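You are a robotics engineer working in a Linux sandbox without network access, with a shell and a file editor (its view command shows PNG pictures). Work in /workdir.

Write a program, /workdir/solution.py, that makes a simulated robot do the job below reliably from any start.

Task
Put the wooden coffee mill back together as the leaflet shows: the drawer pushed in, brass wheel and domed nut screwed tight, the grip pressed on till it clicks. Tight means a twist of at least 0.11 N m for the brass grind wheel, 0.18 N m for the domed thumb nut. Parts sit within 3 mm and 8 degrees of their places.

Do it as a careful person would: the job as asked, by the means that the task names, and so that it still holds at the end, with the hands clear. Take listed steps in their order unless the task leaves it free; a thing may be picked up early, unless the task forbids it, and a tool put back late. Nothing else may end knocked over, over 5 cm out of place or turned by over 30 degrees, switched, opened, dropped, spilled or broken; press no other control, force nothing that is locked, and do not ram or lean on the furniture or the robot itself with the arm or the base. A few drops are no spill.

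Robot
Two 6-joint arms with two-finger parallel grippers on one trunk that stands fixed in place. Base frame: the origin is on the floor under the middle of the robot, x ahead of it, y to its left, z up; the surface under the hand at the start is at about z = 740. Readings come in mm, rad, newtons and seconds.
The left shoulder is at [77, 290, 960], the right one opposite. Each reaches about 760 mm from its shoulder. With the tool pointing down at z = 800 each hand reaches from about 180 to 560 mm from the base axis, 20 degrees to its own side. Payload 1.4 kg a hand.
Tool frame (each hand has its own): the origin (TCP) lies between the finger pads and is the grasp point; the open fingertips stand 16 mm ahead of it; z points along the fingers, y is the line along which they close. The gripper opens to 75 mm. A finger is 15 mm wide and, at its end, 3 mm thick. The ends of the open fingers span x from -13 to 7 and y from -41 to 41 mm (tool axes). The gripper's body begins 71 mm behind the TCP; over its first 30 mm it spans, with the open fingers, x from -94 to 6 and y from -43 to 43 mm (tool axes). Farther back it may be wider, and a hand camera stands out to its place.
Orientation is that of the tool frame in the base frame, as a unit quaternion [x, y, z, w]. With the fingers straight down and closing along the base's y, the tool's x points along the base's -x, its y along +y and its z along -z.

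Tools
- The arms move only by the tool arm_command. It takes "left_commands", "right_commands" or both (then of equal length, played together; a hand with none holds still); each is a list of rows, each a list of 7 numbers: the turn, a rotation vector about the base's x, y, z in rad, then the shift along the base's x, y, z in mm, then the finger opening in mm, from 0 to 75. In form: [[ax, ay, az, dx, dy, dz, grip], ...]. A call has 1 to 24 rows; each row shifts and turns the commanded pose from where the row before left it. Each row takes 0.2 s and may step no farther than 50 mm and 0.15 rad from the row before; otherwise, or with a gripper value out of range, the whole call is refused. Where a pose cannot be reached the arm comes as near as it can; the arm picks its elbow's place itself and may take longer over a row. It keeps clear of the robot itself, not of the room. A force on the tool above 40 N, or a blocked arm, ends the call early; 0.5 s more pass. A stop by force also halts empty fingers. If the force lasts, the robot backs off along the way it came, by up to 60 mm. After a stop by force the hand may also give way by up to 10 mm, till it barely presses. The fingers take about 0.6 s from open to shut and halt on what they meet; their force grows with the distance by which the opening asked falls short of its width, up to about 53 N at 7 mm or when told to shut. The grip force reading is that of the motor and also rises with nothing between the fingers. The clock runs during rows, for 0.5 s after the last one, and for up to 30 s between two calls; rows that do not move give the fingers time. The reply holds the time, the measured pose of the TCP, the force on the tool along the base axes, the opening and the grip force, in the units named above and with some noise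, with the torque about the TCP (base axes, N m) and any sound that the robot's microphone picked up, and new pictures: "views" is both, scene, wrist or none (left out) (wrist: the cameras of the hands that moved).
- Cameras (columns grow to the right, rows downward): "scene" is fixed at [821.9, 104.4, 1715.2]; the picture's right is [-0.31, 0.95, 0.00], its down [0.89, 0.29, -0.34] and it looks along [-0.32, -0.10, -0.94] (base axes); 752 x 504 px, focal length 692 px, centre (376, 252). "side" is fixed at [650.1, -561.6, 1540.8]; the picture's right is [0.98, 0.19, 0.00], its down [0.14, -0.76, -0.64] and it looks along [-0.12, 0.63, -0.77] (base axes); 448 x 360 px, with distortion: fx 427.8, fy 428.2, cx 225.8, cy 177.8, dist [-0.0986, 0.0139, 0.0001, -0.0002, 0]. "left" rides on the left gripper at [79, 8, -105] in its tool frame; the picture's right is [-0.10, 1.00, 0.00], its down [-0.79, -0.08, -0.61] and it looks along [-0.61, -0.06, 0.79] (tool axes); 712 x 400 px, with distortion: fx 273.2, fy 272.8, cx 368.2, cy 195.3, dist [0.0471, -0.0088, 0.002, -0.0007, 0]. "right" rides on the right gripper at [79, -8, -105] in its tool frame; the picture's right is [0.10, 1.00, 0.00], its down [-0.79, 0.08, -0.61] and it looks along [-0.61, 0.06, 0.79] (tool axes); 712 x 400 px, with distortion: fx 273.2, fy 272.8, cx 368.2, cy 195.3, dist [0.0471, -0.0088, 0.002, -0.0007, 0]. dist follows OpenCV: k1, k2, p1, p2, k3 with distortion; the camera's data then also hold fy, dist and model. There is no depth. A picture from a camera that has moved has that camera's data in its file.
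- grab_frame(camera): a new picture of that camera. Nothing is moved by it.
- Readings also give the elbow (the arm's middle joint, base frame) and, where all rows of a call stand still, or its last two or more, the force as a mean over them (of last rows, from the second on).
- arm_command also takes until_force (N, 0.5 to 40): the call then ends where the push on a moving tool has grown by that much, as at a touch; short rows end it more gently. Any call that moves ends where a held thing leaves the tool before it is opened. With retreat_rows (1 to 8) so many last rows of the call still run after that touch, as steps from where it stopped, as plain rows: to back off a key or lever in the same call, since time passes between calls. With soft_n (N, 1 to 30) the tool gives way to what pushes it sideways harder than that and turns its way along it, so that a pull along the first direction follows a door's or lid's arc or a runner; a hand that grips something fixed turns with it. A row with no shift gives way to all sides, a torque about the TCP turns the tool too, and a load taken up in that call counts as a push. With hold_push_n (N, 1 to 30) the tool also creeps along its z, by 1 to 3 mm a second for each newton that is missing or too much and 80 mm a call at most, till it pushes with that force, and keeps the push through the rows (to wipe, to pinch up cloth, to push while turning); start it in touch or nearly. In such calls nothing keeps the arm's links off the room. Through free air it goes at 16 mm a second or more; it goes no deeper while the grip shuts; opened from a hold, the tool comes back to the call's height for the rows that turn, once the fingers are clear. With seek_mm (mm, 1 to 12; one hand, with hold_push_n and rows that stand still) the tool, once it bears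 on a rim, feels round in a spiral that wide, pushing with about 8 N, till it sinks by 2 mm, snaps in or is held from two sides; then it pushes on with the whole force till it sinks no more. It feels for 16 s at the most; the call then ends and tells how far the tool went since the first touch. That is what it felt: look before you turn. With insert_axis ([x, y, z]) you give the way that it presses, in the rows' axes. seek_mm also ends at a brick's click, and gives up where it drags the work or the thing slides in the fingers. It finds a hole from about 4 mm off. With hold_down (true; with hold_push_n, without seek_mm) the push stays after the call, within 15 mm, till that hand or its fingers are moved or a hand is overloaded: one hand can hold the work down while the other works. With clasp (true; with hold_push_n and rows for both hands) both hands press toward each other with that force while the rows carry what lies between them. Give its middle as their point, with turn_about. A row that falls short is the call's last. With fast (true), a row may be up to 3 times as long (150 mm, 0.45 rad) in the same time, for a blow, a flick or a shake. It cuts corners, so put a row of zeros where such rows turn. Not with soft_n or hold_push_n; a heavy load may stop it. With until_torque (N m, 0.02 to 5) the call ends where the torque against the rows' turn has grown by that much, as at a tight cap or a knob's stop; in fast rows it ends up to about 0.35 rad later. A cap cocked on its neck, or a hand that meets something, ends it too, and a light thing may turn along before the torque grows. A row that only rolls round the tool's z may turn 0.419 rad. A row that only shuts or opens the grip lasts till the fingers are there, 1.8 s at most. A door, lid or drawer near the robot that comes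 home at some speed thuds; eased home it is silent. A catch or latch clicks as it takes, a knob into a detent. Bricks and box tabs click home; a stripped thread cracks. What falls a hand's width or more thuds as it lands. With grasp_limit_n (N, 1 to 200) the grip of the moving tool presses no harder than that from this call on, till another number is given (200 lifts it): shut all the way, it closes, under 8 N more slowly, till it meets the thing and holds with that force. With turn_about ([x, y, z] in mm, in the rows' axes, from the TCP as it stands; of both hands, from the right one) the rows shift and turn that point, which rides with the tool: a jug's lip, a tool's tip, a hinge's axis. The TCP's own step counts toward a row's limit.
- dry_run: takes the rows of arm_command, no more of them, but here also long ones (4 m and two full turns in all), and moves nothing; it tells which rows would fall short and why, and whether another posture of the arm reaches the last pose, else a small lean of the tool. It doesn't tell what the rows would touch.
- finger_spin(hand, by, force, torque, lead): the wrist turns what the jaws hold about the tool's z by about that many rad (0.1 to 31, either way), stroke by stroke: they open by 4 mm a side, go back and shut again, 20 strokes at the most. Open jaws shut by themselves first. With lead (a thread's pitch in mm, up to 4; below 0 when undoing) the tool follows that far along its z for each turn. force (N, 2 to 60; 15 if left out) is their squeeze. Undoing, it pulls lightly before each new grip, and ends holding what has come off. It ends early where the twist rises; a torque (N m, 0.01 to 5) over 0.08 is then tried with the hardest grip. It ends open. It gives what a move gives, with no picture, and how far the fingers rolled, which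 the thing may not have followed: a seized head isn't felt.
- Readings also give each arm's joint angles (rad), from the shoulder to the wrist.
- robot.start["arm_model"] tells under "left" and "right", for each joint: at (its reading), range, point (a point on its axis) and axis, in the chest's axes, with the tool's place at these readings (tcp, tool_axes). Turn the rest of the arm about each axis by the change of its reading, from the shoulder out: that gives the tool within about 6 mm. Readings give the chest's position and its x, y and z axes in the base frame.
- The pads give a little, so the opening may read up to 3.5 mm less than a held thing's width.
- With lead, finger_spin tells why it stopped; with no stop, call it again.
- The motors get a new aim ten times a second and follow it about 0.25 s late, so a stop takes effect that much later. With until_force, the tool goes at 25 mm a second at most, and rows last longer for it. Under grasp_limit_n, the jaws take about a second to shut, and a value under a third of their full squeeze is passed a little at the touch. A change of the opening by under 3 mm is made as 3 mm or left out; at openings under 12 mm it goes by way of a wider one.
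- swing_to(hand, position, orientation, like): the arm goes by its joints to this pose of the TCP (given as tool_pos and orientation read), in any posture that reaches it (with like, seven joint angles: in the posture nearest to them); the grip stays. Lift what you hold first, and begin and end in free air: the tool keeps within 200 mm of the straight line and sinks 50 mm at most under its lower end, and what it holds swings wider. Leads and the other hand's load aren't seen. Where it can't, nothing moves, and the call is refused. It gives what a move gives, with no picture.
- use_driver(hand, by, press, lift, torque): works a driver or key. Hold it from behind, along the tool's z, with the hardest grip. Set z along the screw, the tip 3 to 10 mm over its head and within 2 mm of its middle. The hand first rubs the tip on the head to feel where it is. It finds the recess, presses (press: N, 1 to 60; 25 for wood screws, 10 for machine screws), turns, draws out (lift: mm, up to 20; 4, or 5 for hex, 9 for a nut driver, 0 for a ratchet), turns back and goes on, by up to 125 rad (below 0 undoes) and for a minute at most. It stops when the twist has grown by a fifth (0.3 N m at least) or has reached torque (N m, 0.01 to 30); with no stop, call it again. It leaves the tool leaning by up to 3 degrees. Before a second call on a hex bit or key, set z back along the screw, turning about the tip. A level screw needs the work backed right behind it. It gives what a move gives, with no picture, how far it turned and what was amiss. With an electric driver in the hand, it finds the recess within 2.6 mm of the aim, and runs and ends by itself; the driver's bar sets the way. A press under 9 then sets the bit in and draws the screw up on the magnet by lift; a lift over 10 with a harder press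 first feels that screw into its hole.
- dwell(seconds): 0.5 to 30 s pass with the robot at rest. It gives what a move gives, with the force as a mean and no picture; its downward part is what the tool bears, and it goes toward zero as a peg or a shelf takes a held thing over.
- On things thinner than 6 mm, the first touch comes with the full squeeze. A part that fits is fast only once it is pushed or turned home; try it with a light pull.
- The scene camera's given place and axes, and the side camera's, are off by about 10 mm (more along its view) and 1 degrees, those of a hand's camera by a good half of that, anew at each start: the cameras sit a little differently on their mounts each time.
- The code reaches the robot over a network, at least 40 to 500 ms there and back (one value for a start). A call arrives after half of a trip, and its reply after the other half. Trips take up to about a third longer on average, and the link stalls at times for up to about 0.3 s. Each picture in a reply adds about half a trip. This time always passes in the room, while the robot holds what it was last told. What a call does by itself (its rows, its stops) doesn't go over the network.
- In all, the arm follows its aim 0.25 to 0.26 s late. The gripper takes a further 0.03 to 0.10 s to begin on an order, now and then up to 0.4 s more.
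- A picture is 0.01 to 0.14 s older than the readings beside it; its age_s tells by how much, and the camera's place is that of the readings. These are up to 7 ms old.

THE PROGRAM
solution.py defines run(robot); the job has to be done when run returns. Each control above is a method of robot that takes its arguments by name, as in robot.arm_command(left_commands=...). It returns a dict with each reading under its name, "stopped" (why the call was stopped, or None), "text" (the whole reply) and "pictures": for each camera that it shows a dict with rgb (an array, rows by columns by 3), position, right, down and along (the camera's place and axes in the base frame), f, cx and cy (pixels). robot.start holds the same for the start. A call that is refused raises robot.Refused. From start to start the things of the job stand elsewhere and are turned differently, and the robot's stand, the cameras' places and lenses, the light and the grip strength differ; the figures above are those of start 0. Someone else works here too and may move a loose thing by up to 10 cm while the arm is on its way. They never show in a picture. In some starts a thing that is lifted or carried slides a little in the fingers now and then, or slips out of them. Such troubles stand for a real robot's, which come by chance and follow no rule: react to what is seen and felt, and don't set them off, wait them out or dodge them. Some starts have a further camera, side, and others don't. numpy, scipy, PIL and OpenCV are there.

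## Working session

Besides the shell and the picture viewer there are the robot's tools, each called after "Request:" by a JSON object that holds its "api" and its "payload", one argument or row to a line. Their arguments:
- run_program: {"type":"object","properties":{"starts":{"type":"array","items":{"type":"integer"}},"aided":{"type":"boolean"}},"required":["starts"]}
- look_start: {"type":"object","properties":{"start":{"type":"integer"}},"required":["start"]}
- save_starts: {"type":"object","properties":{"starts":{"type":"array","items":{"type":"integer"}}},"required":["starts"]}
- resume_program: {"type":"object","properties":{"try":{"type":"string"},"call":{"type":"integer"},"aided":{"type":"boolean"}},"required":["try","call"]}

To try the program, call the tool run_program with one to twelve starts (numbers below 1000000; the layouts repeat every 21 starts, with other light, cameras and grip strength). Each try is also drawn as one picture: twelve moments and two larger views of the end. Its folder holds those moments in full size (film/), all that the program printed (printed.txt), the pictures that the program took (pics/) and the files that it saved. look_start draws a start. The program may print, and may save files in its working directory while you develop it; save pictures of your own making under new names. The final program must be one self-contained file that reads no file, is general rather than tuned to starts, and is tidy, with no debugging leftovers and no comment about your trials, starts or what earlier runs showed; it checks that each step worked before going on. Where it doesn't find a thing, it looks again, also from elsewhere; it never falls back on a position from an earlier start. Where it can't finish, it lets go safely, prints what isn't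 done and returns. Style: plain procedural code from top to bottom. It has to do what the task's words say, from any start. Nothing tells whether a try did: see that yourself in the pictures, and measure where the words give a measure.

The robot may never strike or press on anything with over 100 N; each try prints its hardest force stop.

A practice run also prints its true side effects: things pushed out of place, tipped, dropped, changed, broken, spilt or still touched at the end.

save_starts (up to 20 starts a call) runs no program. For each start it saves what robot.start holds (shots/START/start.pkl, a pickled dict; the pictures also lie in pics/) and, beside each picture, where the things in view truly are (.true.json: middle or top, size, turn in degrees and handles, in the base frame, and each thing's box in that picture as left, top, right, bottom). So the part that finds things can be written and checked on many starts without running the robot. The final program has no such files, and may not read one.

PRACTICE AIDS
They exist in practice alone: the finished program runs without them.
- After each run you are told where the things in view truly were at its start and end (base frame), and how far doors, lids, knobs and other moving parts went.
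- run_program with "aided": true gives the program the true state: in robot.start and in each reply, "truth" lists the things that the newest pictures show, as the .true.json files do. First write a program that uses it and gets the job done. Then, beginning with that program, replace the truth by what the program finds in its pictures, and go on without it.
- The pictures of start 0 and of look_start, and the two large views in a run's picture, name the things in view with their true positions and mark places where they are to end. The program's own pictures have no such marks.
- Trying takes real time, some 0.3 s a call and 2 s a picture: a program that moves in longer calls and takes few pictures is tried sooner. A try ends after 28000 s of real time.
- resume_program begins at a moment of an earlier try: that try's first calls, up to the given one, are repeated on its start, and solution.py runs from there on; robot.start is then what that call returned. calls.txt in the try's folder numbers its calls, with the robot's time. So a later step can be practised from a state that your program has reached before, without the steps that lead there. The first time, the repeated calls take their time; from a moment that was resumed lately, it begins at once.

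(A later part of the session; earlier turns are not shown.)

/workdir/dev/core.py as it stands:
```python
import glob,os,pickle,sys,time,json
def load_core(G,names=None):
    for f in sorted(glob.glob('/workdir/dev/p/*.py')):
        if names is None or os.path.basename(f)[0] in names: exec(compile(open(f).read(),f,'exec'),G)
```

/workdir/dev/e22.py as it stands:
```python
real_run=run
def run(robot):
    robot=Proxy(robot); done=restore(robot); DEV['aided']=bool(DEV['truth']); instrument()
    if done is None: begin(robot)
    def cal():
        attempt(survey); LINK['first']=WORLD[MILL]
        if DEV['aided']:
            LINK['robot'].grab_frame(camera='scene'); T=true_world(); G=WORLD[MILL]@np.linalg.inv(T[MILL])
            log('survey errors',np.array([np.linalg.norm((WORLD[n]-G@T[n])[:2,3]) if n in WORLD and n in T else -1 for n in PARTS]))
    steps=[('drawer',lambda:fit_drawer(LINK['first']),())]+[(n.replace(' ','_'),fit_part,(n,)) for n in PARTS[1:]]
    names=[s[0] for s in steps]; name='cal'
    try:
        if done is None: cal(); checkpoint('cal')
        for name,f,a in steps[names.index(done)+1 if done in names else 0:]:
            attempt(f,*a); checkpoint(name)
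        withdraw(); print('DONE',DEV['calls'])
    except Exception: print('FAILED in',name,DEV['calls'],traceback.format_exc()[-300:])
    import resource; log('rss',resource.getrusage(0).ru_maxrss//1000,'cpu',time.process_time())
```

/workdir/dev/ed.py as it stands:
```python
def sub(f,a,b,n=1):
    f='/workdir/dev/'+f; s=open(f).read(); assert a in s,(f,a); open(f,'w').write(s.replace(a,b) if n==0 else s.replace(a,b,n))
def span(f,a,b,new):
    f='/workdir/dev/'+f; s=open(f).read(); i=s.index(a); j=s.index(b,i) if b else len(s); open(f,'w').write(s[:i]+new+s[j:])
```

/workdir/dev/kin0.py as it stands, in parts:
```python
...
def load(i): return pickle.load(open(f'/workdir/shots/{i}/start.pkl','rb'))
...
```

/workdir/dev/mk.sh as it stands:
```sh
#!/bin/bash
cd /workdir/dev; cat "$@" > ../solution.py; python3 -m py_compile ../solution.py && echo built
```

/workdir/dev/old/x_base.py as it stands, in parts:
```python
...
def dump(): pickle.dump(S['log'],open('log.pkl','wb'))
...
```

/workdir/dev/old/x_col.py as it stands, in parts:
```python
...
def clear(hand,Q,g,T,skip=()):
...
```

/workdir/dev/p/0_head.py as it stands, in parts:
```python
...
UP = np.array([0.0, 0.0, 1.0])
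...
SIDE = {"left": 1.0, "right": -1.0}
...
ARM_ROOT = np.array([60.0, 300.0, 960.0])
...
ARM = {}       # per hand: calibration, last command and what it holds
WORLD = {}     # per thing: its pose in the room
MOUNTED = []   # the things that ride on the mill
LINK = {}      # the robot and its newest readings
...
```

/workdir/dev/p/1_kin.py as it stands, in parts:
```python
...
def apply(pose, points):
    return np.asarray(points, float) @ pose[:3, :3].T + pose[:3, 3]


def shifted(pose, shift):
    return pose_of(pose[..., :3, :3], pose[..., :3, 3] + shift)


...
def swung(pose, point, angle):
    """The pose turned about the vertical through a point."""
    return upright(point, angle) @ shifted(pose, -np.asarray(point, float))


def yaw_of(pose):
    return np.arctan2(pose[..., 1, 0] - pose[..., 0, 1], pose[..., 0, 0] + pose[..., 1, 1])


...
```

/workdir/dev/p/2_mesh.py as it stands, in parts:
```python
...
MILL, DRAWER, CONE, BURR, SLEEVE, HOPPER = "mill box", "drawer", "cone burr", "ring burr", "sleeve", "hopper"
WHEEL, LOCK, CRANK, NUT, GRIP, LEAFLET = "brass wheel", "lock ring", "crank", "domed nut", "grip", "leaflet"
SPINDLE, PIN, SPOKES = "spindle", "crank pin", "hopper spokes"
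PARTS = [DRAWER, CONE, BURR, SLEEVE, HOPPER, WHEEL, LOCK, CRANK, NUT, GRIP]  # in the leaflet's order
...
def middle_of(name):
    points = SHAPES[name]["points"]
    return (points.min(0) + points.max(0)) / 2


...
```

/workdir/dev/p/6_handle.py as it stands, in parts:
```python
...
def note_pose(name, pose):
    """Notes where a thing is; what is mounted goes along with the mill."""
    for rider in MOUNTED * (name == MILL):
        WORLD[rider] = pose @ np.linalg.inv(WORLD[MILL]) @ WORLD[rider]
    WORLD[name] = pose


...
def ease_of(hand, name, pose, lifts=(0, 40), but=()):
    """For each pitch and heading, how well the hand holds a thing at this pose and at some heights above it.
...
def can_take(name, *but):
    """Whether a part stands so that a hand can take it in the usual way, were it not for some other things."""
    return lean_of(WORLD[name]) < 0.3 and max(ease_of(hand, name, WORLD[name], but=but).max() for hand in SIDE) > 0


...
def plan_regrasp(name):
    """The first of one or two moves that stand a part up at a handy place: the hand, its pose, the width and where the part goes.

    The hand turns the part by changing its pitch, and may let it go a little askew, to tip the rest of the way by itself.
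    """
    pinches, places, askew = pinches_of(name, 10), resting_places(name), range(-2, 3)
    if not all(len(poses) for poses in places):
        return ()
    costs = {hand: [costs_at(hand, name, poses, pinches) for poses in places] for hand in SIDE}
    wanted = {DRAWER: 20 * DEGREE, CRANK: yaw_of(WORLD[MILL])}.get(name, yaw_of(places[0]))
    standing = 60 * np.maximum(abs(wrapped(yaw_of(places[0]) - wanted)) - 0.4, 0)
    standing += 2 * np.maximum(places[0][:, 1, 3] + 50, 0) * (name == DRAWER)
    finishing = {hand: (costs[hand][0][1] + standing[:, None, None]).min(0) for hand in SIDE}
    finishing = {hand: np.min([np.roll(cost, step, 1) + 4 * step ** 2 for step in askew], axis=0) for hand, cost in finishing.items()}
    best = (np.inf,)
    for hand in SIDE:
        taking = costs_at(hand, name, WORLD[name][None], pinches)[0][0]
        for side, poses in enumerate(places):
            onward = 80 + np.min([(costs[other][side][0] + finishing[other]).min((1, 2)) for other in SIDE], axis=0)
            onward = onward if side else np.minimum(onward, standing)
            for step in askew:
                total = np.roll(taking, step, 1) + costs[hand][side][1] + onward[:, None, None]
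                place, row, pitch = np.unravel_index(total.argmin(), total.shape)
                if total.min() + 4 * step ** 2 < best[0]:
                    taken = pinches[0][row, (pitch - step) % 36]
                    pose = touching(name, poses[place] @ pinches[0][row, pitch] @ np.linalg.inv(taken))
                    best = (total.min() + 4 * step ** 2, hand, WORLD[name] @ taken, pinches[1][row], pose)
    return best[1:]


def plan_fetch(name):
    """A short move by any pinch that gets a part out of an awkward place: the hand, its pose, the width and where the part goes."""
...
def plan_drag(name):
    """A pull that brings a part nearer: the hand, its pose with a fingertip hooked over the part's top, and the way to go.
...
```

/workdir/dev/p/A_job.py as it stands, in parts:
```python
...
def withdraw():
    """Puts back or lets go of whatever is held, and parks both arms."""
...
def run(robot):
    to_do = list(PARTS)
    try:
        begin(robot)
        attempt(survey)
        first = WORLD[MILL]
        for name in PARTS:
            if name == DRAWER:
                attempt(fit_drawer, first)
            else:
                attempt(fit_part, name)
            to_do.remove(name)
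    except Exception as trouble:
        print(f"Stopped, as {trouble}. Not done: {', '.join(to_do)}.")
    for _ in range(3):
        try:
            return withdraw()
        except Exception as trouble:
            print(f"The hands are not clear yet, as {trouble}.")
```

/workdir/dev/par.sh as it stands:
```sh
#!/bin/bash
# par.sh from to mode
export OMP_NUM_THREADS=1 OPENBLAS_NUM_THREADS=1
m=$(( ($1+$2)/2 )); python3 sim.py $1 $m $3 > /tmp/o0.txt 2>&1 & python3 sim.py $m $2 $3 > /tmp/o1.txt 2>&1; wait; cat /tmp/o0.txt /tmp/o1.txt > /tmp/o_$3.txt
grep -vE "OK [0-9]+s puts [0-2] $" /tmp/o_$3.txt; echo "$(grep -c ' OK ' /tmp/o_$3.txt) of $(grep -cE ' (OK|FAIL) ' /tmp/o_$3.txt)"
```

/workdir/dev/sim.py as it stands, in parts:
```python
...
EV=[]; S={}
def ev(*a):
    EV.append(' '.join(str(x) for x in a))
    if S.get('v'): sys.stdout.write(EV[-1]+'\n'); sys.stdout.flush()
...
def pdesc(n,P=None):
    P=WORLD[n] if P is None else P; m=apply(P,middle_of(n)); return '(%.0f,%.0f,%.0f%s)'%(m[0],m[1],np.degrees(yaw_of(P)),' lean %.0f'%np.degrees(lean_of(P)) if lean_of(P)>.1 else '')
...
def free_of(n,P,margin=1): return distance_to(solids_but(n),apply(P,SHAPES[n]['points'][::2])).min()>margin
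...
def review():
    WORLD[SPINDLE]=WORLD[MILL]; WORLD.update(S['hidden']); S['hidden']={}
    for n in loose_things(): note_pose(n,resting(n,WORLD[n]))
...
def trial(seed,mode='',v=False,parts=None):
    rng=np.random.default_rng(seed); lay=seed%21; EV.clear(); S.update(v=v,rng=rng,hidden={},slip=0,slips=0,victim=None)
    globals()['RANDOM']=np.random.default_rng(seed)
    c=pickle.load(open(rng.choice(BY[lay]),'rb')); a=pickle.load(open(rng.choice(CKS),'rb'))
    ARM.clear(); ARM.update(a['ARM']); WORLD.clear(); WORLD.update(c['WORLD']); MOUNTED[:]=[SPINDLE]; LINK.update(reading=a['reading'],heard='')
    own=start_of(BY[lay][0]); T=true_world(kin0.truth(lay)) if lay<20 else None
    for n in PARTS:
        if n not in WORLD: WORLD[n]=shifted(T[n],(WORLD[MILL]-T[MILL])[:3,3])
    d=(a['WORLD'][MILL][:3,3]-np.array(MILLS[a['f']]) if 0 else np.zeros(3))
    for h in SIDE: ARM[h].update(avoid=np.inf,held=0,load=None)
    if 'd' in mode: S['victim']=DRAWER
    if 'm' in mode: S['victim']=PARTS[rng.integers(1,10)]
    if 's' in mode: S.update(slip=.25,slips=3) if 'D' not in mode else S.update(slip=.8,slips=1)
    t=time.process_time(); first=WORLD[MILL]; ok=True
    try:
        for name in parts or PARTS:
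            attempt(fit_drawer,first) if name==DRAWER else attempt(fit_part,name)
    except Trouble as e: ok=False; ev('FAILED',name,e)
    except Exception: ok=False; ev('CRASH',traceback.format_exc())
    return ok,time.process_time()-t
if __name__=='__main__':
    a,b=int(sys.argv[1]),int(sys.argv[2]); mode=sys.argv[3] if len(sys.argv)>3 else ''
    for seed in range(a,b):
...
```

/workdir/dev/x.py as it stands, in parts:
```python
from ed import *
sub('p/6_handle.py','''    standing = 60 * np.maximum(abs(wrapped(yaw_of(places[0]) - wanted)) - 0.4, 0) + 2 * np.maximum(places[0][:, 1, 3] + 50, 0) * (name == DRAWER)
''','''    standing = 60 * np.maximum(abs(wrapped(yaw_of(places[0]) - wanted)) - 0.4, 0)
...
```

```bash
cd /workdir/dev; cat p/7_find.py p/8_survey.py
```

```text
# ---------------------------------------------------------------- finding things

# Per thing, in logarithms of its colour over the table's: how bright it is, its red over green and its green over blue.
COLOUR = {MILL: (-1.12, 0.04, -0.03), DRAWER: (-0.58, 0.28, 0.35), CONE: (-0.44, 0, 0), BURR: (-1.33, 0, 0), SLEEVE: (0, 0, 0),
          HOPPER: (-1.4, -0.53, 0.07), WHEEL: (-0.5, 0.23, 0.95), LOCK: (-0.65, 0.9, 0.05), CRANK: (-1.22, 0.02, -0.05),
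          NUT: (-0.34, 0, -0.03), GRIP: (-0.23, 0.2, 0.34)}
LEAST_MERIT = 0.15
EASIEST_FIRST = [HOPPER, DRAWER, BURR, CRANK, WHEEL, LOCK, GRIP, CONE, NUT, SLEEVE]


def table_spots(step):
    spots = grid(420, step) + [580, 0, TABLE]
    return spots[abs(spots[:, 0] - 580) < 290]


def likeness_map(view, name, mask):
    """Per pixel, how well the picture has a thing's colour."""
    spots = grid(200, 10) + [600, 0, TABLE]
    colours, clear = (next(sampled(view, image, spots, np.zeros((1, 3))))[0] for image in (view["image"], mask))
    ratio = np.log((view["image"] + np.float32(6)) / (np.median(colours[clear > 0] if clear.any() else colours, axis=0) + 6))
    tint = ratio @ [[1 / 3, 1, 0], [1 / 3, -1, 1], [1 / 3, 0, -1]]
    spread = np.r_[0.45, 0.09 + 0.35 * np.abs(COLOUR[name][1:])]
    return (np.exp(-0.5 * (((tint - COLOUR[name]) / spread) ** 2).sum(2)) * mask).astype(np.float32)


def turns_of(name, pose):
    """The turns about the vertical in which to look for a thing. The mill faces away from the robot, as the leaflet does."""
    if name == MILL:
        return yaw_of(WORLD.get(MILL, upright(np.zeros(3), np.pi / 2))) + np.arange(-44, 46, 4) * DEGREE
    if spins_freely(name, pose):
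        return np.zeros(1)
    return np.arange(0, 360, 6 if name in (DRAWER, CRANK) else 12) * DEGREE


def sightings(view, name, down=-UP, count=4):
    """Poses on the table at which a picture shows something like a thing with some side down, and how well it does; the best first."""
    mask = view["free"].copy()
    for other, pose in WORLD.items():
        if other != name and (name != MILL or other not in MOUNTED):
            blot(mask, view, apply(pose, SHAPES[other]["points"][::3]), 1)
    likeness, surface = likeness_map(view, name, mask), surface_of(name)
    rest = shifted(resting(name, upright(-middle_of(name)), down), -TABLE * UP)
    spots = table_spots(4 if name == MILL else 2.5)
    near = sampled(view, cv2.GaussianBlur(likeness, (0, 0), 4), apply(rest, middle_of(name))[None], spots)
    spots = spots[np.concatenate(list(near))[:, 0] > (0.3 if name == MILL else 0.12)]
    view = {**view, "slope": slope_map(view, mask), "free": np.ones_like(mask), "fingers": {}}
    tiles = np.rint(spots[:, :2] / 140) @ [1, 99]
    scores, yaws = np.zeros(len(spots)), np.zeros(len(spots))
    for tile in np.unique(tiles):
        inside = np.where(tiles == tile)[0]
        centre = spots[inside].mean(0)
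        for yaw in turns_of(name, rest):
            pose, shifts = upright(centre, yaw) @ rest, spots[inside] - centre
            edges, length = edge_score(view, name, pose, shifts, {})
            colour = np.concatenate([part.mean(1) for part in sampled(view, likeness, apply(pose, surface), shifts)])
            score = edges / (length + 5) * np.sqrt(colour)
            yaws[inside[score > scores[inside]]] = yaw
            scores[inside] = np.maximum(scores[inside], score)
    found = []
    while len(found) < count and scores.max(initial=0) > 0:
        best = scores.argmax()
        found.append((scores[best], upright(spots[best], yaws[best]) @ rest))
        scores[np.linalg.norm(spots - spots[best], axis=1) < 22] = 0
    return found


def find_leaflet(view):
    """The leaflet stands between the robot and the work, and faces the work."""
    shifts = grid(120, 4)
    return best_place([view], LEAFLET, upright([275, 0, TABLE], np.arange(66, 115, 2) * DEGREE), shifts[abs(shifts[:, 0]) < 55])[0]


def checked(name, pose, views, span=4):
    """Makes a sighting exact in some pictures; returns how much of the outline lies on edges, and the pose."""
    ways = [pose] if spins_freely(name, pose) or name == MILL else [pose, swung(pose, apply(pose, middle_of(name)), np.pi)]
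    pose, _ = best_place(views, name, ways, grid(span, 1.5))
    poses, quality, _ = fit(views, {name: pose}, {name: STANDING}, (4, 3, 2, 1.5, 1.2, 1))
    share, length = quality[name]
    return share * length / (length + 10), best_turn(views[:3], SPOKES, poses[name], 90) if name == HOPPER else poses[name]


def candidates(name, overviews, closeups, downs=(-UP,), span=4):
    """Where a thing may be: its sightings in some pictures, checked in further ones. Each has a merit, a share of edges and a pose."""
    found = []
    for score, pose, view in sorted(((*seen, view) for view in overviews for down in downs for seen in sightings(view, name, down)),
                                    key=lambda seen: -seen[0])[:12]:
        if score > LEAST_MERIT:
            others = sorted((other for other in closeups if other is not view),
                            key=lambda other: -len(seen_edges(other, name, pose, WORLD)))
            share, pose = checked(name, pose, [view] + others[:8], span)
            found.append((score * share, share, pose))
    return sorted((choice for choice in found if choice[0] > LEAST_MERIT), key=lambda choice: -choice[0])


def examine(name, pose):
    """Looks closely, from two sides, whether a part lies about where it was sighted and on which side; returns whether it does."""
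    middle, views = apply(pose, middle_of(name)), []
    hand, WORLD[name] = "left" if middle[1] > 0 else "right", pose
    for across in (45 * DEGREE, -45 * DEGREE):
        watch(hand, middle, 0, across, 45 * DEGREE)
        views.append(look(hand))
    park(hand)
    del WORLD[name]
    choices = [checked(name, pose, views)] + [choice[1:] for choice in candidates(name, views, views, downs_of(name))[:3]]
    share, pose = max(choices, key=lambda choice: choice[0])
    if share > GOOD_SHARE:
        WORLD[name] = pose
    return name in WORLD


def overlook(hand):
    """Pictures of the table from above, from several places."""
    views = []
    for x, y, heading in ((470, 330, -40), (470, 260, 0), (400, 120, 0), (420, 170, -70)):
        tool = tool_pose([x, y * SIDE[hand], 1010], heading * SIDE[hand] * DEGREE, 24 * DEGREE)
        if room_for(hand, tool, hand_balls(75), solids_but()) > 20:
            travel(hand, tool, opening=75, rest=2)
            views.append(look(hand))
    park(hand)
    return views


def review():
    """With both arms parked, looks whether the things are still where they were, and finds those that are not."""
    scene = look("scene")
    WORLD[SPINDLE] = WORLD[MILL]
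    lost = [name for name in EASIEST_FIRST if name not in WORLD]
    for name in [MILL] + loose_things():
        note_pose(name, resting(name, WORLD[name]))
        poses, quality, _ = fit([scene], {name: WORLD[name]}, {name: STANDING * [0.3, 0.3, 1, 1, 1, 0.3]}, (3, 2, 1.5, 1.2))
        if quality[name][0] > GOOD_SHARE:
            note_pose(name, poses[name])
        elif quality[name][1] > 15:
            lost.append(name)
            if name != MILL:
                forget(name)
    closeups = [view for hand in SIDE for view in overlook(hand)] if lost else []
    if MILL in lost:
        for _, _, pose in candidates(MILL, [scene], closeups)[:1]:
            note_pose(MILL, pose)
    for name in (name for name in EASIEST_FIRST if name in lost):
        places = [pose for overviews in ([scene], closeups)
                  for _, _, pose in candidates(name, overviews, closeups, downs_of(name))[:2]]
        if not any(examine(name, pose) for pose in places):
            print(f"The {name} is not seen on the table.")


# ---------------------------------------------------------------- getting to know the room

def begin(robot):
    """Takes the first readings, and eases the wrists off the ends of their range."""
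    LINK.update(robot=robot, reading=robot.start, heard="")
    for hand in SIDE:
        ARM[hand] = {"mount": np.linalg.inv(read_pose(hand)) @ camera_pose(robot.start["pictures"][hand]),
                     "errors": USUAL_ERRORS, "base": base_of(hand, USUAL_ERRORS), "fingers": np.eye(4),
                     "aim": read_pose(hand), "opening": 75.0, "load": None, "held": 0.0, "avoid": np.inf}
    for hand in SIDE:
        glide(hand, tool_pose(tool_now(hand)[:3, 3] + [30, 0, 35], 0, 20 * DEGREE), 25)


def sight_mill():
    """Finds the leaflet and the mill roughly: with the scene camera or, failing that, from the hands."""
    WORLD.clear()
    WORLD[LEAFLET] = find_leaflet(look("scene"))
    for camera in ("scene", *SIDE):
        views = overlook(camera) if camera in SIDE else [look(camera)]
        score, pose = max((seen for view in views for seen in sightings(view, MILL)), key=lambda seen: seen[0], default=(0, None))
        if score > LEAST_MERIT:
            WORLD[MILL] = pose
            return
    raise Trouble("the mill is not seen")


def calibration_views(hand, count=17):
    """Pictures of the work from postures that are as unlike as can be."""
    target = WORLD[MILL][:3, 3] + 70 * UP
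    eyes = RANDOM.uniform([370, 30, 830], [660, 340, 1060], (2500, 3)) * [1, SIDE[hand], 1]
    sight = target - eyes
    pitches = np.arctan2(np.hypot(*sight.T[:2]), -sight[:, 2]) + RANDOM.uniform(-38, -10, len(eyes)) * DEGREE
    tools = watching(hand, eyes, target, pitches, RANDOM.uniform(-0.45, 0.45, len(eyes)))
    tools = (tools @ upright(np.zeros(3), RANDOM.uniform(-0.25, 0.25, len(eyes))))[abs(pitches - 0.45) < 0.53]
    tools = tools[room_for(hand, tools, hand_balls(75), solids_but()) > 32]
    links = link_joints(hand, tools) * [1.5, 1, 1, 1, 1, 0.7]
    chosen = [0]
    while len(chosen) < count:
        chosen.append(int(cdist(links, links[chosen]).min(1).argmax()))
    views, last = [], chosen[0]
    while chosen:
        last = chosen.pop(int(cdist(links[[last]], links[chosen]).argmin()))
        travel(hand, tools[last], margin=24, opening=(75, 45, 20)[len(views) % 3], rest=2)
        views.append(look(hand))
    park(hand)
    return views


def find_fingers(hand, views):
    """Finds where the fingers stand before the hand's camera."""
    fingers, camera = np.eye(4), mount_of(hand, ARM[hand]["errors"])
    trust = 1 / np.r_[1.5, 1.5, 1.5, np.full(3, 0.3 * DEGREE)] ** 2
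    for reach in (6, 4, 3, 2, 1.5, 1.5):
        system, pull = np.diag(trust), -trust * step_between(np.eye(4), fingers)
        for view in views:
            view = {**view, "pose": camera}
            places = {side: np.linalg.inv(camera) @ pose for side, pose in finger_poses(fingers, view["gap"]).items()}
            for side, place in places.items():
                shape = {**FINGERS[side], "sharp": FINGERS[side]["sharp"] & False}
                index = outline(view, shape, place, [apply(places[-side], FINGERS[-side]["triangles"])])
                index = index[shape["points"][index, 2] > -35]
                if len(index) > 4:
                    points, offset, rate, weight = edge_rows(view, shape, camera @ place, index, reach)
                    rows = np.c_[rate, np.cross(points, rate)]
                    system += rows.T @ (rows * weight[:, None]) / len(views)
                    pull += rows.T @ (weight * offset) / len(views)
        fingers = nudged(fingers, np.linalg.solve(system, pull))
    ARM[hand]["fingers"] = fingers


def calibrate_arms():
    """Calibrates both arms while the things' places are known only roughly; returns the pictures taken."""
    rough = [box(320, 450, TABLE, TABLE + 30, (610, 0)), post(95, TABLE, TABLE + 85, WORLD[MILL][:2, 3]),
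             post(25, TABLE, TABLE + 195, WORLD[MILL][:2, 3])]
    KEEP_OUT.extend(rough)
    try:
        views = [view for hand in SIDE for view in calibration_views(hand)]
    finally:
        del KEEP_OUT[-len(rough):]
    calibrate(views)
    for hand in SIDE:
        find_fingers(hand, [view for view in views if view["camera"] == hand])
    return [placed_view({**view, "slack": POSE_SLACK / 4}, view["pose"]) for view in views]


def level_on_mill(views):
    """Finds the mill in the hands' pictures and sets the room's frame level with its foot; returns the views in that frame."""
    turned = WORLD[MILL] @ upright(np.zeros(3), np.arange(-1, 2) * 3 * DEGREE)
    mill, _ = best_place(views[::4], MILL, turned, grid(54, 3, np.arange(-12, 13, 4)))
    mill = fit(views[::2], {MILL: mill}, {MILL: np.r_[5, 5, 5, np.full(3, 2 * DEGREE)]}, (8, 6, 4, 3, 2, 2))[0][MILL]
    poses, quality, _ = fit(views, {MILL: mill}, {MILL: np.r_[5, 5, 5, np.full(3, 2 * DEGREE)]}, (3, 2, 1.5, 1.2))
    if quality[MILL][0] < FAIR_SHARE:
        raise Trouble("the hand cameras do not find the mill")
    WORLD[MILL] = upright([*poses[MILL][:2, 3], TABLE], yaw_of(poses[MILL]))
    change = WORLD[MILL] @ np.linalg.inv(poses[MILL])
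    for hand in SIDE:
        ARM[hand]["base"] = change @ ARM[hand]["base"]
    return [placed_view(view, change @ view["pose"]) for view in views]


def register(scene, views):
    """Finds from the known things where the scene camera truly is; returns its view from there."""
    poses, _, cameras = fit([scene] + views, dict(WORLD), dict.fromkeys(WORLD, STANDING), (8, 6, 4, 3, 2, 2, 1.5, 1.2))
    WORLD.update(poses)
    LINK["scene"] = cameras[0]
    return placed_view(scene, cameras[0])


def find_all(views, scene):
    """Finds the leaflet and the parts, the large ones first."""
    seen, _ = best_place([scene], MILL, [WORLD[MILL]], grid(60, 1.5))
    scene = placed_view(scene, shifted(scene["pose"], WORLD[MILL][:3, 3] - seen[:3, 3]))
    leaflet, _ = best_place(views[::2], LEAFLET, find_leaflet(scene) @ upright(np.zeros(3), np.arange(-3, 4) * DEGREE), grid(24, 1.5))
    WORLD[LEAFLET] = fit(views, {LEAFLET: leaflet}, {LEAFLET: STANDING}, (4, 3, 2, 1.5, 1.2))[0][LEAFLET]
    for names, slack in ((EASIEST_FIRST[:4], 12), (EASIEST_FIRST[4:], 4)):
        scene = register(scene, views[::2])
        for name in names:
            for _, share, pose in candidates(name, [{**scene, "slack": SCENE_SLACK * slack / 60}], views, span=slack)[:1]:
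                if share > GOOD_SHARE:
                    WORLD[name] = pose
    register(scene, views)


def survey():
    """Gets to know the arms, the cameras and the things on the table."""
    sight_mill()
    views = level_on_mill(calibrate_arms())
    find_all(views, look("scene"))
    WORLD[SPINDLE] = WORLD[MILL]
    MOUNTED.append(SPINDLE)
```

```bash
cd /workdir/dev; grep -n -B3 -A6 "^KEEP_OUT" p/*.py; cat lay.py | head -60; python3 - <<'E'
import sys; sys.path.insert(0,'.')
from lay import *; load_core(globals())
import glob,pickle
BY={}
for f in sorted(glob.glob('/workdir/runs/0[5-9]*/ck_cal.pkl')): BY[int(f.split('_start')[1].split('/')[0])%21]=f
for l in sorted(BY):
    W=pickle.load(open(BY[l],'rb'))['WORLD']
    sys.stdout.write('%2d '%l+' '.join('%s(%d,%d,%d)'%(n.split()[-1][:3],*apply(W[n],middle_of(n))[:2],np.degrees(yaw_of(W[n]))) if n in (MILL,LEAFLET,DRAWER,CRANK) else '%s(%d,%d)'%(n.split()[0][:3],*apply(W[n],middle_of(n))[:2]) for n in [MILL,LEAFLET,*PARTS] if n in W)+'\n')
E
```

```text
p/2_mesh.py-115-              box(210, 96, 0, 6), box(30, 50, 0, 170, (0, 48))],
p/2_mesh.py-116-}
p/2_mesh.py-117-# Places that are not this job's: the robot's own trunk and the neighbouring work places with their leaflets.
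p/2_mesh.py:118:KEEP_OUT = [box(150, 230, 0, 900), box(190, 300, TABLE, TABLE + 22, (570, -625)), box(190, 200, TABLE, TABLE + 45, (570, -715)),
p/2_mesh.py-119-            box(400, 200, TABLE, TABLE + 270, (500, 830)),
p/2_mesh.py-120-            *((upright([261, -620, TABLE], np.pi / 2) @ pose, half + 4, 0.0) for pose, half, _ in SOLIDS[LEAFLET])]
p/2_mesh.py-121-WEIGHT = {DRAWER: 0.9, CONE: 0.5, BURR: 0.9, HOPPER: 1.3, WHEEL: 0.6, CRANK: 0.5, NUT: 0.5}
p/2_mesh.py-122-EXTENT = {name: np.linalg.norm(shape["points"], axis=1).max() for name, shape in SHAPES.items()}
p/2_mesh.py-123-# Per part: the directions, in its own axes, that may point down once it has fallen over. Plain rings are alike either way up.
p/2_mesh.py-124-FALLEN = {DRAWER: [(1, 0, 0), (-1, 0, 0), (0, 1, 0), (0, 0.07, 1)], CRANK: [(0.025, 1, 0), (0.025, -1, 0), (-0.07, 0, 1)],
from core import *; load_core(globals())
import kin0
np.set_printoptions(precision=1,suppress=True,linewidth=170)
NAMES={'table mill box':MILL,'grounds tray':DRAWER,'cone burr':CONE,'ring burr':BURR,'white sleeve':SLEEVE,'green hopper':HOPPER,'brass grind wheel':WHEEL,'red lock ring':LOCK,'black crank':CRANK,'domed thumb nut':NUT,'wooden crank grip':GRIP,'leaflet':LEAFLET}
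ORIGIN={CRANK:[-38,0,0],DRAWER:[0,-23.6,0]}
def true_world(T):
    return {NAMES[n]:upright([*t['centre'][:2],TABLE],np.radians(t['yaw']))@upright(ORIGIN.get(NAMES[n],[0,0,0])) for n,t in T.items() if n in NAMES}
def setup(i):
    WORLD.clear(); WORLD.update(true_world(kin0.truth(i))); r={}; WORLD[SPINDLE]=WORLD[MILL]; MOUNTED[:]=[SPINDLE]; WORLD.setdefault(LEAFLET,upright([272,WORLD[MILL][1,3]+7,TABLE],np.pi/2))
    for f in glob.glob(f'/workdir/runs/0[13]*_start{i}/ck_cal.pkl'): L=pickle.load(open(f,'rb'))['WORLD'][LEAFLET]; WORLD[LEAFLET]=upright([*L[:2,3],TABLE],yaw_of(L))
    for h in SIDE:
        e=USUAL_ERRORS.copy(); aim=tool_pose([400,430*SIDE[h],1000],0,.2)
        ARM[h]=dict(errors=e,base=base_of(h,e),fingers=np.eye(4),aim=aim,load=None,opening=75,mount=pose_of(np.eye(3),[79,8*SIDE[h],-105]))
        r[h+'_orientation']=Rotation.from_matrix(aim[:3,:3]).as_quat(); r[h+'_tool_pos']=aim[:3,3]; r[h+'_finger_gap']=75
    LINK['reading']=r
def fat(v): v['image']=cv2.GaussianBlur(v['rgb'],(0,0),0.6); return v
def load_run(i,pat='036'):
    D=pickle.load(open(glob.glob(f'/workdir/runs/{pat}_start{i}/views.pkl')[-1],'rb')); ARM.update(D['ARM'])
    for v in D['views']+[D['scene'],D['late']]+D['extra']+D['early']: fat(v)
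    return D
 0 box(503,-22,101) lea(289,61,77) dra(743,-94,-12) con(522,-141) rin(441,-139) sle(673,-112) hop(445,-236) bra(428,91) loc(397,279) cra(518,153,60) dom(620,-8) gri(492,251)
 1 box(519,-14,87) lea(281,1,88) dra(648,-158,21) con(512,-149) rin(433,-156) sle(522,-218) hop(432,-251) bra(452,92) loc(440,145) cra(541,153,65) dom(673,117) gri(729,122)
 2 box(450,-5,80) lea(277,-9,90) dra(715,-165,13) con(514,-122) rin(413,-126) sle(631,-140) hop(425,-229) bra(471,124) loc(403,153) cra(571,121,98) dom(659,-16) gri(492,195)
 3 box(493,-12,83) lea(280,9,89) dra(736,-75,9) con(602,-61) rin(467,-148) sle(508,-213) hop(434,-244) bra(397,93) loc(511,235) cra(557,135,101) dom(617,46) gri(494,107)
 4 box(475,5,94) lea(296,-4,89) dra(716,-149,21) con(652,-1) rin(467,-102) sle(544,-240) hop(463,-221) bra(465,117) loc(495,205) cra(551,170,90) gri(735,158)
 5 box(479,-9,79) lea(288,7,93) dra(644,-211,-16) con(606,-84) rin(452,-156) sle(572,-136) hop(451,-259) bra(415,112) loc(548,113) cra(482,162,94) dom(561,164) gri(538,218)
 6 box(461,-6,97) lea(293,-12,89) dra(647,-230,39) con(646,-54) rin(423,-162) sle(519,-126) hop(455,-254) bra(453,137) loc(438,230) cra(550,142,56) dom(603,63) gri(627,218)
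 7 box(469,-3,102) lea(285,2,91) dra(686,-59,11) con(549,-124) rin(469,-127) sle(583,-196) hop(434,-251) bra(408,109) loc(402,160) cra(507,206,122) dom(620,52) gri(515,123)
 8 box(511,-12,100) lea(306,-8,92) dra(706,-107,-12) con(543,-144) rin(443,-126) sle(573,-241) bra(432,140) loc(500,216) cra(555,154,74) dom(664,156) gri(620,258)
 9 box(483,-21,82) lea(295,-28,86) dra(643,-222,28) con(613,-39) rin(439,-135) sle(565,-187) hop(470,-230) bra(428,110) loc(441,205) cra(506,140,97) dom(694,41) gri(568,105)
10 box(516,-7,100) lea(290,-8,89) dra(700,-169,-15) rin(420,-153) sle(541,-239) hop(428,-244) bra(414,114) loc(438,190) cra(519,152,62) dom(630,90) gri(504,280)
11 box(460,-22,92) lea(295,-25,88) dra(632,-146,14) con(501,-137) rin(423,-174) sle(512,-214) hop(445,-264) bra(438,122) loc(472,230) cra(565,154,88) dom(566,31) gri(716,131)
12 box(435,-12,93) lea(270,-10,90) dra(695,-154,-33) con(559,-97) rin(455,-121) sle(408,-152) hop(460,-238) bra(406,123) loc(455,185) cra(551,114,99) dom(671,53) gri(571,238)
13 box(446,11,79) lea(274,-3,90) dra(746,-67,14) con(546,-108) rin(458,-112) sle(505,-199) hop(415,-232) bra(393,151) loc(475,220) cra(520,196,90) dom(627,30) gri(717,83)
14 box(440,-8,82) lea(273,-12,90) dra(610,-182,-11) con(634,-39) rin(446,-122) sle(527,-232) hop(424,-226) bra(428,127) loc(409,235) cra(502,141,122) dom(556,0) gri(745,125)
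15 box(461,0,104) lea(275,-9,90) dra(628,-84,12) con(538,-164) rin(419,-124) sle(559,-217) hop(446,-228) bra(424,122) loc(546,220) cra(569,108,85) dom(689,28) gri(487,236)
16 box(458,0,79) lea(277,0,89) dra(711,-128,-4) con(513,-112) rin(436,-119) sle(565,-117) hop(459,-222) bra(438,144) loc(424,227) cra(536,176,93) dom(599,92) gri(526,281)
17 box(449,2,85) lea(284,17,90) dra(693,-200,33) con(515,-141) rin(433,-131) sle(595,-142) hop(467,-251) bra(448,117) loc(471,222) cra(549,159,104) dom(640,86) gri(500,276)
18 box(462,6,83) lea(286,-12,89) dra(717,-85,11) con(613,-46) rin(457,-115) sle(541,-184) hop(448,-230) bra(438,124) loc(414,202) cra(518,186,71) dom(712,7) gri(637,94)
19 box(465,6,97) lea(282,-9,90) dra(633,-179,-26) con(574,-44) rin(461,-115) sle(544,-134) hop(439,-237) bra(439,124) loc(465,194) cra(531,185,96) dom(626,86) gri(548,287)
20 box(459,9,81) lea(293,-7,90) dra(741,-48,-31) con(504,-97) rin(446,-114) sle(549,-256) hop(469,-227) bra(455,128) loc(485,239) cra(564,174,95) dom(697,118) gri(691,220)
```

```bash
cd /workdir/dev; python3 - <<'E'
from ed import *
sub('sim.py',"    for h in SIDE: ARM[h].update(avoid=np.inf,held=0,load=None)\n","""    for h in SIDE: ARM[h].update(avoid=np.inf,held=0,load=None)
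    if 'n' in mode:
        Ws=[pickle.load(open(BY[l][-1],'rb'))['WORLD'] for l in BY]
        for n in PARTS: WORLD.pop(n)
        note_pose(MILL,swung(shifted(WORLD[MILL],np.r_[rng.normal(0,5,2),0]),WORLD[MILL][:3,3],rng.normal(0,.06)))
        for n in (HOPPER,DRAWER,BURR,WHEEL,CRANK,CONE,SLEEVE,LOCK,NUT,GRIP):
            for k in range(9999):
                W=Ws[rng.integers(len(Ws))]
                if n not in W: continue
                P=swung(shifted(W[n],np.r_[rng.normal(0,6+k/50,2),0]),apply(W[n],middle_of(n)),rng.normal(0,.12))
                if free_of(n,P,22): WORLD[n]=P; break
        ev('layout',*[n+pdesc(n) for n in [MILL]+PARTS])
""")
E
time ./par.sh 100 184 n
```

```text
Still running in the background as job /tmp/bash_jobs.1000/2a85c1ebd09a (pid 19278).
```

```bash
cat /tmp/bash_jobs.1000/2a85c1ebd09a/stdout /tmp/bash_jobs.1000/2a85c1ebd09a/stderr
```

```text
105 L0 FAIL 120s puts 1 !! Trying again, as no hand can take the grip as it lies.
126 L0 FAIL 114s puts 0 !! Trying again, as no hand can take the grip as it lies.
143 L17 OK 209s puts 11 !! Trying again, as the drawer does not come to stand.
147 L0 FAIL 115s puts 0 !! Trying again, as no hand can take the domed nut as it lies.
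151 L4 FAIL 89s puts 0 !! Trying again, as no hand can take the domed nut as it lies.
168 L0 FAIL 120s puts 1 !! Trying again, as no hand can take the domed nut as it lies.
79 of 84

real	22m22.968s
user	38m6.323s
sys	1m47.740s
```

```bash
cd /workdir/dev; for s in 105 126 147 168 151 143; do echo "== $s"; head -1 /tmp/sim_n_$s.txt | cut -c1-330; grep -vE "^layout" /tmp/sim_n_$s.txt | grep -vE "by fit_part" | uniq | head -$([ $s = 143 ] && echo 30 || echo 9) | cut -c1-150; done
```

```text
== 105
layout mill box(510,-13,102) drawer(756,-63,22) cone burr(555,-125,-9) ring burr(440,-133,-6) sleeve(547,-184,0) hopper(432,-229,-67) brass wheel(427,121,-8) lock ring(474,220,-1) crank(516,188,85) domed nut(629,49,-12) grip(751,130,-3)
take drawer (756,-63,22) right hd -68 p 61 jaw 60 w 19.6 by stand_up elbow 0.77 room 10
  put (640,-200,-0)
shift [-15.   0.] -48
take drawer (640,-201,-0) right hd -0 p 31 w 29 by insert_drawer elbow 1.05 room 25
shift [15. -1.] 49
!! Trying again, as no hand can take the grip as it lies.
FAILED grip no hand can take the grip as it lies
== 126
layout mill box(504,-11,105) drawer(737,-73,-1) cone burr(661,6,-1) ring burr(425,-154,-3) sleeve(559,-253,12) hopper(438,-238,-85) brass wheel(454,131,-22) lock ring(444,226,8) crank(513,193,72) domed nut(665,62,16) grip(716,138,1)
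shift [0. 0.] -40
take drawer (737,-73,-1) right hd -1 p 55 w 29 by insert_drawer elbow 0.73 room 14
shift [-1. 31.] 40
!! Trying again, as no hand can take the grip as it lies.
FAILED grip no hand can take the grip as it lies
== 147
layout mill box(506,-22,100) drawer(715,-166,3) cone burr(538,-141,5) ring burr(462,-152,4) sleeve(576,-196,-16) hopper(418,-228,-96) brass wheel(446,101,-4) lock ring(480,218,-8) crank(573,119,101) domed nut(705,117,-4) grip(623,262,4)
shift [0. 0.] -32
take drawer (715,-166,3) right hd 3 p 49 w 29 by insert_drawer elbow 1.00 room 13
shift [-0. -0.] 32
!! Trying again, as no hand can take the domed nut as it lies.
FAILED domed nut no hand can take the domed nut as it lies
== 168
layout mill box(506,-25,99) drawer(674,-54,3) cone burr(510,-149,-5) ring burr(406,-123,9) sleeve(581,-134,1) hopper(429,-227,-84) brass wheel(451,127,16) lock ring(468,225,10) crank(518,186,80) domed nut(697,121,5) grip(687,227,2)
shift [ 0. 15.] -32
take drawer (674,-54,3) right hd 3 p 49 w 29 by insert_drawer elbow 0.97 room 15
shift [  1. -15.] 33
take grip (687,227,2) left hd -8 p 52 w 29 by move_aside elbow 1.36 room 18
  put (560,280,7)
!! Trying again, as no hand can take the domed nut as it lies.
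FAILED domed nut no hand can take the domed nut as it lies
== 151
layout mill box(472,-1,99) drawer(720,-96,12) cone burr(521,-136,3) ring burr(441,-159,5) sleeve(597,-147,-8) hopper(440,-251,93) brass wheel(445,123,2) lock ring(499,217,2) crank(562,176,85) domed nut(716,2,-5) grip(522,277,-3)
shift [0. 0.] -24
take drawer (720,-96,12) right hd 12 p 52 w 29 by insert_drawer elbow 0.76 room 7
shift [1. 1.] 24
!! Trying again, as no hand can take the domed nut as it lies.
FAILED domed nut no hand can take the domed nut as it lies
== 143
layout mill box(457,3,87) drawer(689,-153,-47) cone burr(518,-108,4) ring burr(428,-136,-17) sleeve(545,-238,2) hopper(459,-223,-77) brass wheel(430,125,-5) lock ring(429,191,-4) crank(532,202,93) domed nut(669,161,3) grip(745,127,-17)
take drawer (689,-153,-47) right hd 43 p 45 w 19.6 by stand_up elbow 1.09 room 12
  put (640,-40,-20)
take drawer (639,-40,-20) right hd 70 p 45 w 19.6 by stand_up elbow 0.78 room 12
  put (640,-40,-20)
take drawer (640,-41,-20) right hd 70 p 45 w 19.6 by stand_up elbow 0.77 room 12
  put (640,-41,-20)
take drawer (641,-42,-19) right hd 71 p 45 w 19.6 by stand_up elbow 0.73 room 12
  put (641,-42,-20)
take drawer (640,-40,-21) right hd 69 p 45 w 19.6 by stand_up elbow 0.81 room 12
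  put (640,-40,-20)
take drawer (639,-39,-20) right hd 70 p 45 w 19.6 by stand_up elbow 0.81 room 12
  put (640,-40,-20)
take drawer (640,-39,-20) right hd 70 p 45 w 19.6 by stand_up elbow 0.80 room 12
  put (640,-40,-20)
take drawer (641,-41,-21) right hd 69 p 45 w 19.6 by stand_up elbow 0.79 room 12
  put (641,-41,-20)
!! Trying again, as the drawer does not come to stand.
take drawer (641,-38,-20) right hd 70 p 45 w 19.6 by stand_up elbow 0.74 room 12
  put (641,-38,-20)
take drawer (642,-38,-21) right hd 69 p 45 w 19.6 by stand_up elbow 0.79 room 12
  put (640,-80,-20)
take drawer (640,-81,-20) right hd -20 p 43 w 29 by move_aside elbow 1.03 room 7
  put (652,-198,20)
shift [0. 0.] -24
take drawer (653,-199,19) right hd 19 p 34 w 29 by insert_drawer elbow 0.76 room 16
shift [1. 0.] 24
```

```bash
cd /workdir/dev; cat > t90.py <<'E'
import sim; from sim import *
import sys
def state(seed,mode='n'):
    # runs till first failure
    old=sim.attempt
    def once(step,*a):
        sim.withdraw(); sim.review(); return step(*a)
    sim.attempt=once
    sim.trial(seed,mode); sim.attempt=old
    pickle.dump(dict(WORLD=dict(sim.WORLD),ARM=dict(sim.ARM),MOUNTED=list(sim.MOUNTED),reading=sim.LINK['reading']),open(f'/tmp/fail_{seed}.pkl','wb'))
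    sys.stdout.write(f'{seed} {sim.EV[-1]}\n')
for s in sys.argv[1:]: state(int(s))
E
export OMP_NUM_THREADS=1; python3 t90.py 105 126 147 & python3 t90.py 168 151; wait
cat > t91.py <<'E'
from lay import *; load_core(globals())
for seed,name in ((105,GRIP),(126,GRIP),(147,NUT),(168,NUT),(151,NUT)):
    c=pickle.load(open(f'/tmp/fail_{seed}.pkl','rb'))
    ARM.clear(); ARM.update(c['ARM']); MOUNTED[:]=c['MOUNTED']; LINK.update(reading=c['reading'],heard='')
    o=[]
    for label,drop in (('all',[]),('no leaflet',[LEAFLET]),('no mounted',[m for m in MOUNTED if m not in (SPINDLE,DRAWER)]),('no mill',[MILL,*MOUNTED]),('nothing',[n for n in c['WORLD'] if n!=name])):
        WORLD.clear(); WORLD.update({n:p for n,p in c['WORLD'].items() if n not in drop})
        if MILL not in WORLD: WORLD[MILL]=shifted(c['WORLD'][MILL],-500*UP)
        o.append('%s: take %d fetch %d drag %d'%(label,can_take(name),bool(plan_fetch(name)),bool(plan_drag(name))))
    sys.stdout.write('%d %s %s dist %.0f\n   %s\n'%(seed,name,c['WORLD'][name][:2,3],np.linalg.norm(abs(apply(c['WORLD'][name],middle_of(name)))-ARM_ROOT),' | '.join(o)))
E
python3 t91.py
```

```text
168 FAILED domed nut no hand can take the domed nut as it lies
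151 FAILED domed nut no hand can take the domed nut as it lies
105 FAILED grip no hand can take the grip as it lies
126 FAILED grip no hand can take the grip as it lies
147 FAILED domed nut no hand can take the domed nut as it lies
105 grip [750.7 129.5] dist 739
   all: take 0 fetch 0 drag 0 | no leaflet: take 1 fetch 1 drag 1 | no mounted: take 0 fetch 0 drag 0 | no mill: take 0 fetch 0 drag 0 | nothing: take 1 fetch 1 drag 1
126 grip [716.5 137.6] dist 706
   all: take 0 fetch 0 drag 0 | no leaflet: take 1 fetch 1 drag 1 | no mounted: take 0 fetch 0 drag 0 | no mill: take 0 fetch 0 drag 0 | nothing: take 1 fetch 1 drag 1
147 domed nut [704.9 117. ] dist 702
   all: take 0 fetch 0 drag 0 | no leaflet: take 1 fetch 1 drag 1 | no mounted: take 0 fetch 0 drag 0 | no mill: take 0 fetch 0 drag 0 | nothing: take 1 fetch 1 drag 1
168 domed nut [696.8 120.8] dist 694
   all: take 0 fetch 0 drag 0 | no leaflet: take 1 fetch 1 drag 1 | no mounted: take 0 fetch 0 drag 0 | no mill: take 0 fetch 0 drag 0 | nothing: take 1 fetch 1 drag 1
151 domed nut [716.4   1.6] dist 751
   all: take 0 fetch 0 drag 0 | no leaflet: take 0 fetch 0 drag 1 | no mounted: take 0 fetch 0 drag 0 | no mill: take 0 fetch 0 drag 0 | nothing: take 0 fetch 0 drag 1
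```

```bash
cd /workdir/dev; python3 - <<'E'
from ed import *
sub('p/6_handle.py',"""    standing += 2 * np.maximum(places[0][:, 1, 3] + 50, 0) * (name == DRAWER)
""","""    if name == DRAWER:
        standing += [2 * max(pose[1, 3] + 50, 0) + 200 * (ease_of("right", name, pose, but=(MILL, SPINDLE)).max() < 0)
                     for pose in places[0]]
""")
E
export OMP_NUM_THREADS=1; python3 sim.py 143 144 nvD | cut -c1-140; time ./par.sh 0 42 sD
```

```text
layout mill box(457,3,87) drawer(689,-153,-47) cone burr(518,-108,4) ring burr(428,-136,-17) sleeve(545,-238,2) hopper(459,-223,-77) brass w
take drawer (689,-153,-47) right hd 43 p 45 w 19.6 by stand_up elbow 1.09 room 12
  put (640,-40,-20)
take drawer (639,-40,-20) right hd 70 p 45 w 19.6 by stand_up elbow 0.78 room 12
  put (640,-40,-20)
take drawer (640,-41,-20) right hd 70 p 45 w 19.6 by stand_up elbow 0.77 room 12
  put (640,-41,-20)
take drawer (641,-42,-19) right hd 71 p 45 w 19.6 by stand_up elbow 0.73 room 12
  put (641,-42,-20)
take drawer (640,-40,-21) right hd 69 p 45 w 19.6 by stand_up elbow 0.81 room 12
  put (640,-40,-20)
take drawer (639,-39,-20) right hd 70 p 45 w 19.6 by stand_up elbow 0.81 room 12
  put (640,-40,-20)
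take drawer (640,-39,-20) right hd 70 p 45 w 19.6 by stand_up elbow 0.80 room 12
  put (640,-40,-20)
take drawer (641,-41,-21) right hd 69 p 45 w 19.6 by stand_up elbow 0.79 room 12
  put (641,-41,-20)
!! Trying again, as the drawer does not come to stand.
take drawer (641,-38,-20) right hd 70 p 45 w 19.6 by stand_up elbow 0.74 room 12
  put (641,-38,-20)
take drawer (642,-38,-21) right hd 69 p 45 w 19.6 by stand_up elbow 0.79 room 12
  put (640,-80,-20)
take drawer (640,-81,-20) right hd -20 p 43 w 29 by move_aside elbow 1.03 room 7
  put (652,-198,20)
shift [0. 0.] -24
take drawer (653,-199,19) right hd 19 p 34 w 29 by insert_drawer elbow 0.76 room 16
shift [1. 0.] 24
143 L17 OK 242s puts 11 !! Trying again, as the drawer does not come to stand.
Still running in the background as job /tmp/bash_jobs.1000/64564f5adfe9 (pid 19775).
```

```bash
cd /workdir/dev; kill -- -$(cat /tmp/bash_jobs.1000/64564f5adfe9/pid); python3 - <<'E'
from ed import *
sub('p/6_handle.py',"""        standing += [2 * max(pose[1, 3] + 50, 0) + 200 * (ease_of("right", name, pose, but=(MILL, SPINDLE)).max() < 0)
                     for pose in places[0]]
""","""        standing += [2 * max(pose[1, 3] + 50, 0) + 200 * (ease_of("right", name, pose).max() < 0) for pose in places[0]]
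""")
E
export OMP_NUM_THREADS=1; python3 sim.py 143 144 nvD | cut -c1-140; cp /tmp/o_sD.txt /tmp/o_sD_old.txt; ./par.sh 0 42 sD
```

```text
layout mill box(457,3,87) drawer(689,-153,-47) cone burr(518,-108,4) ring burr(428,-136,-17) sleeve(545,-238,2) hopper(459,-223,-77) brass w
take drawer (689,-153,-47) right hd 43 p 45 w 19.6 by stand_up elbow 1.09 room 12
  put (640,-80,-20)
shift [ 0. 15.] -16
take drawer (639,-80,-20) right hd -20 p 43 w 29 by insert_drawer elbow 1.03 room 10
143 L17 OK 31s puts 1 
Still running in the background as job /tmp/bash_jobs.1000/fedbb7166a77 (pid 19799).cp: cannot stat '/tmp/o_sD.txt': No such file or directory
```

```bash
cat /tmp/bash_jobs.1000/fedbb7166a77/stdout | tail -n +7 | cut -c1-260
```

```text
4 L4 FAIL 225s puts 1 !! Trying again, as no hand can take the drawer as it lies.
7 L7 OK 118s puts 4 
34 L13 OK 77s puts 3 
41 of 42
```

```bash
cd /workdir/dev; uniq /tmp/sim_sD_4.txt | cut -c1-150; awk 'length>135' p/*.py; ./mk.sh p/*.py h.py e22.py
```

```text
shift [0. 0.] -24
take drawer (719,-151,22) right hd 22 p 52 w 29 by insert_drawer elbow 0.66 room 9
  dropped drawer (732,-59,-51 lean 176)
!! Trying again, as the drawer slipped out.
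take cone burr (655,-2,-0) left hd -65 p 58 w 18 by move_aside elbow 0.86 room 6
  put (640,180,45)
!! Trying again, as no hand can take the drawer as it lies.
FAILED drawer no hand can take the drawer as it lies
built
```

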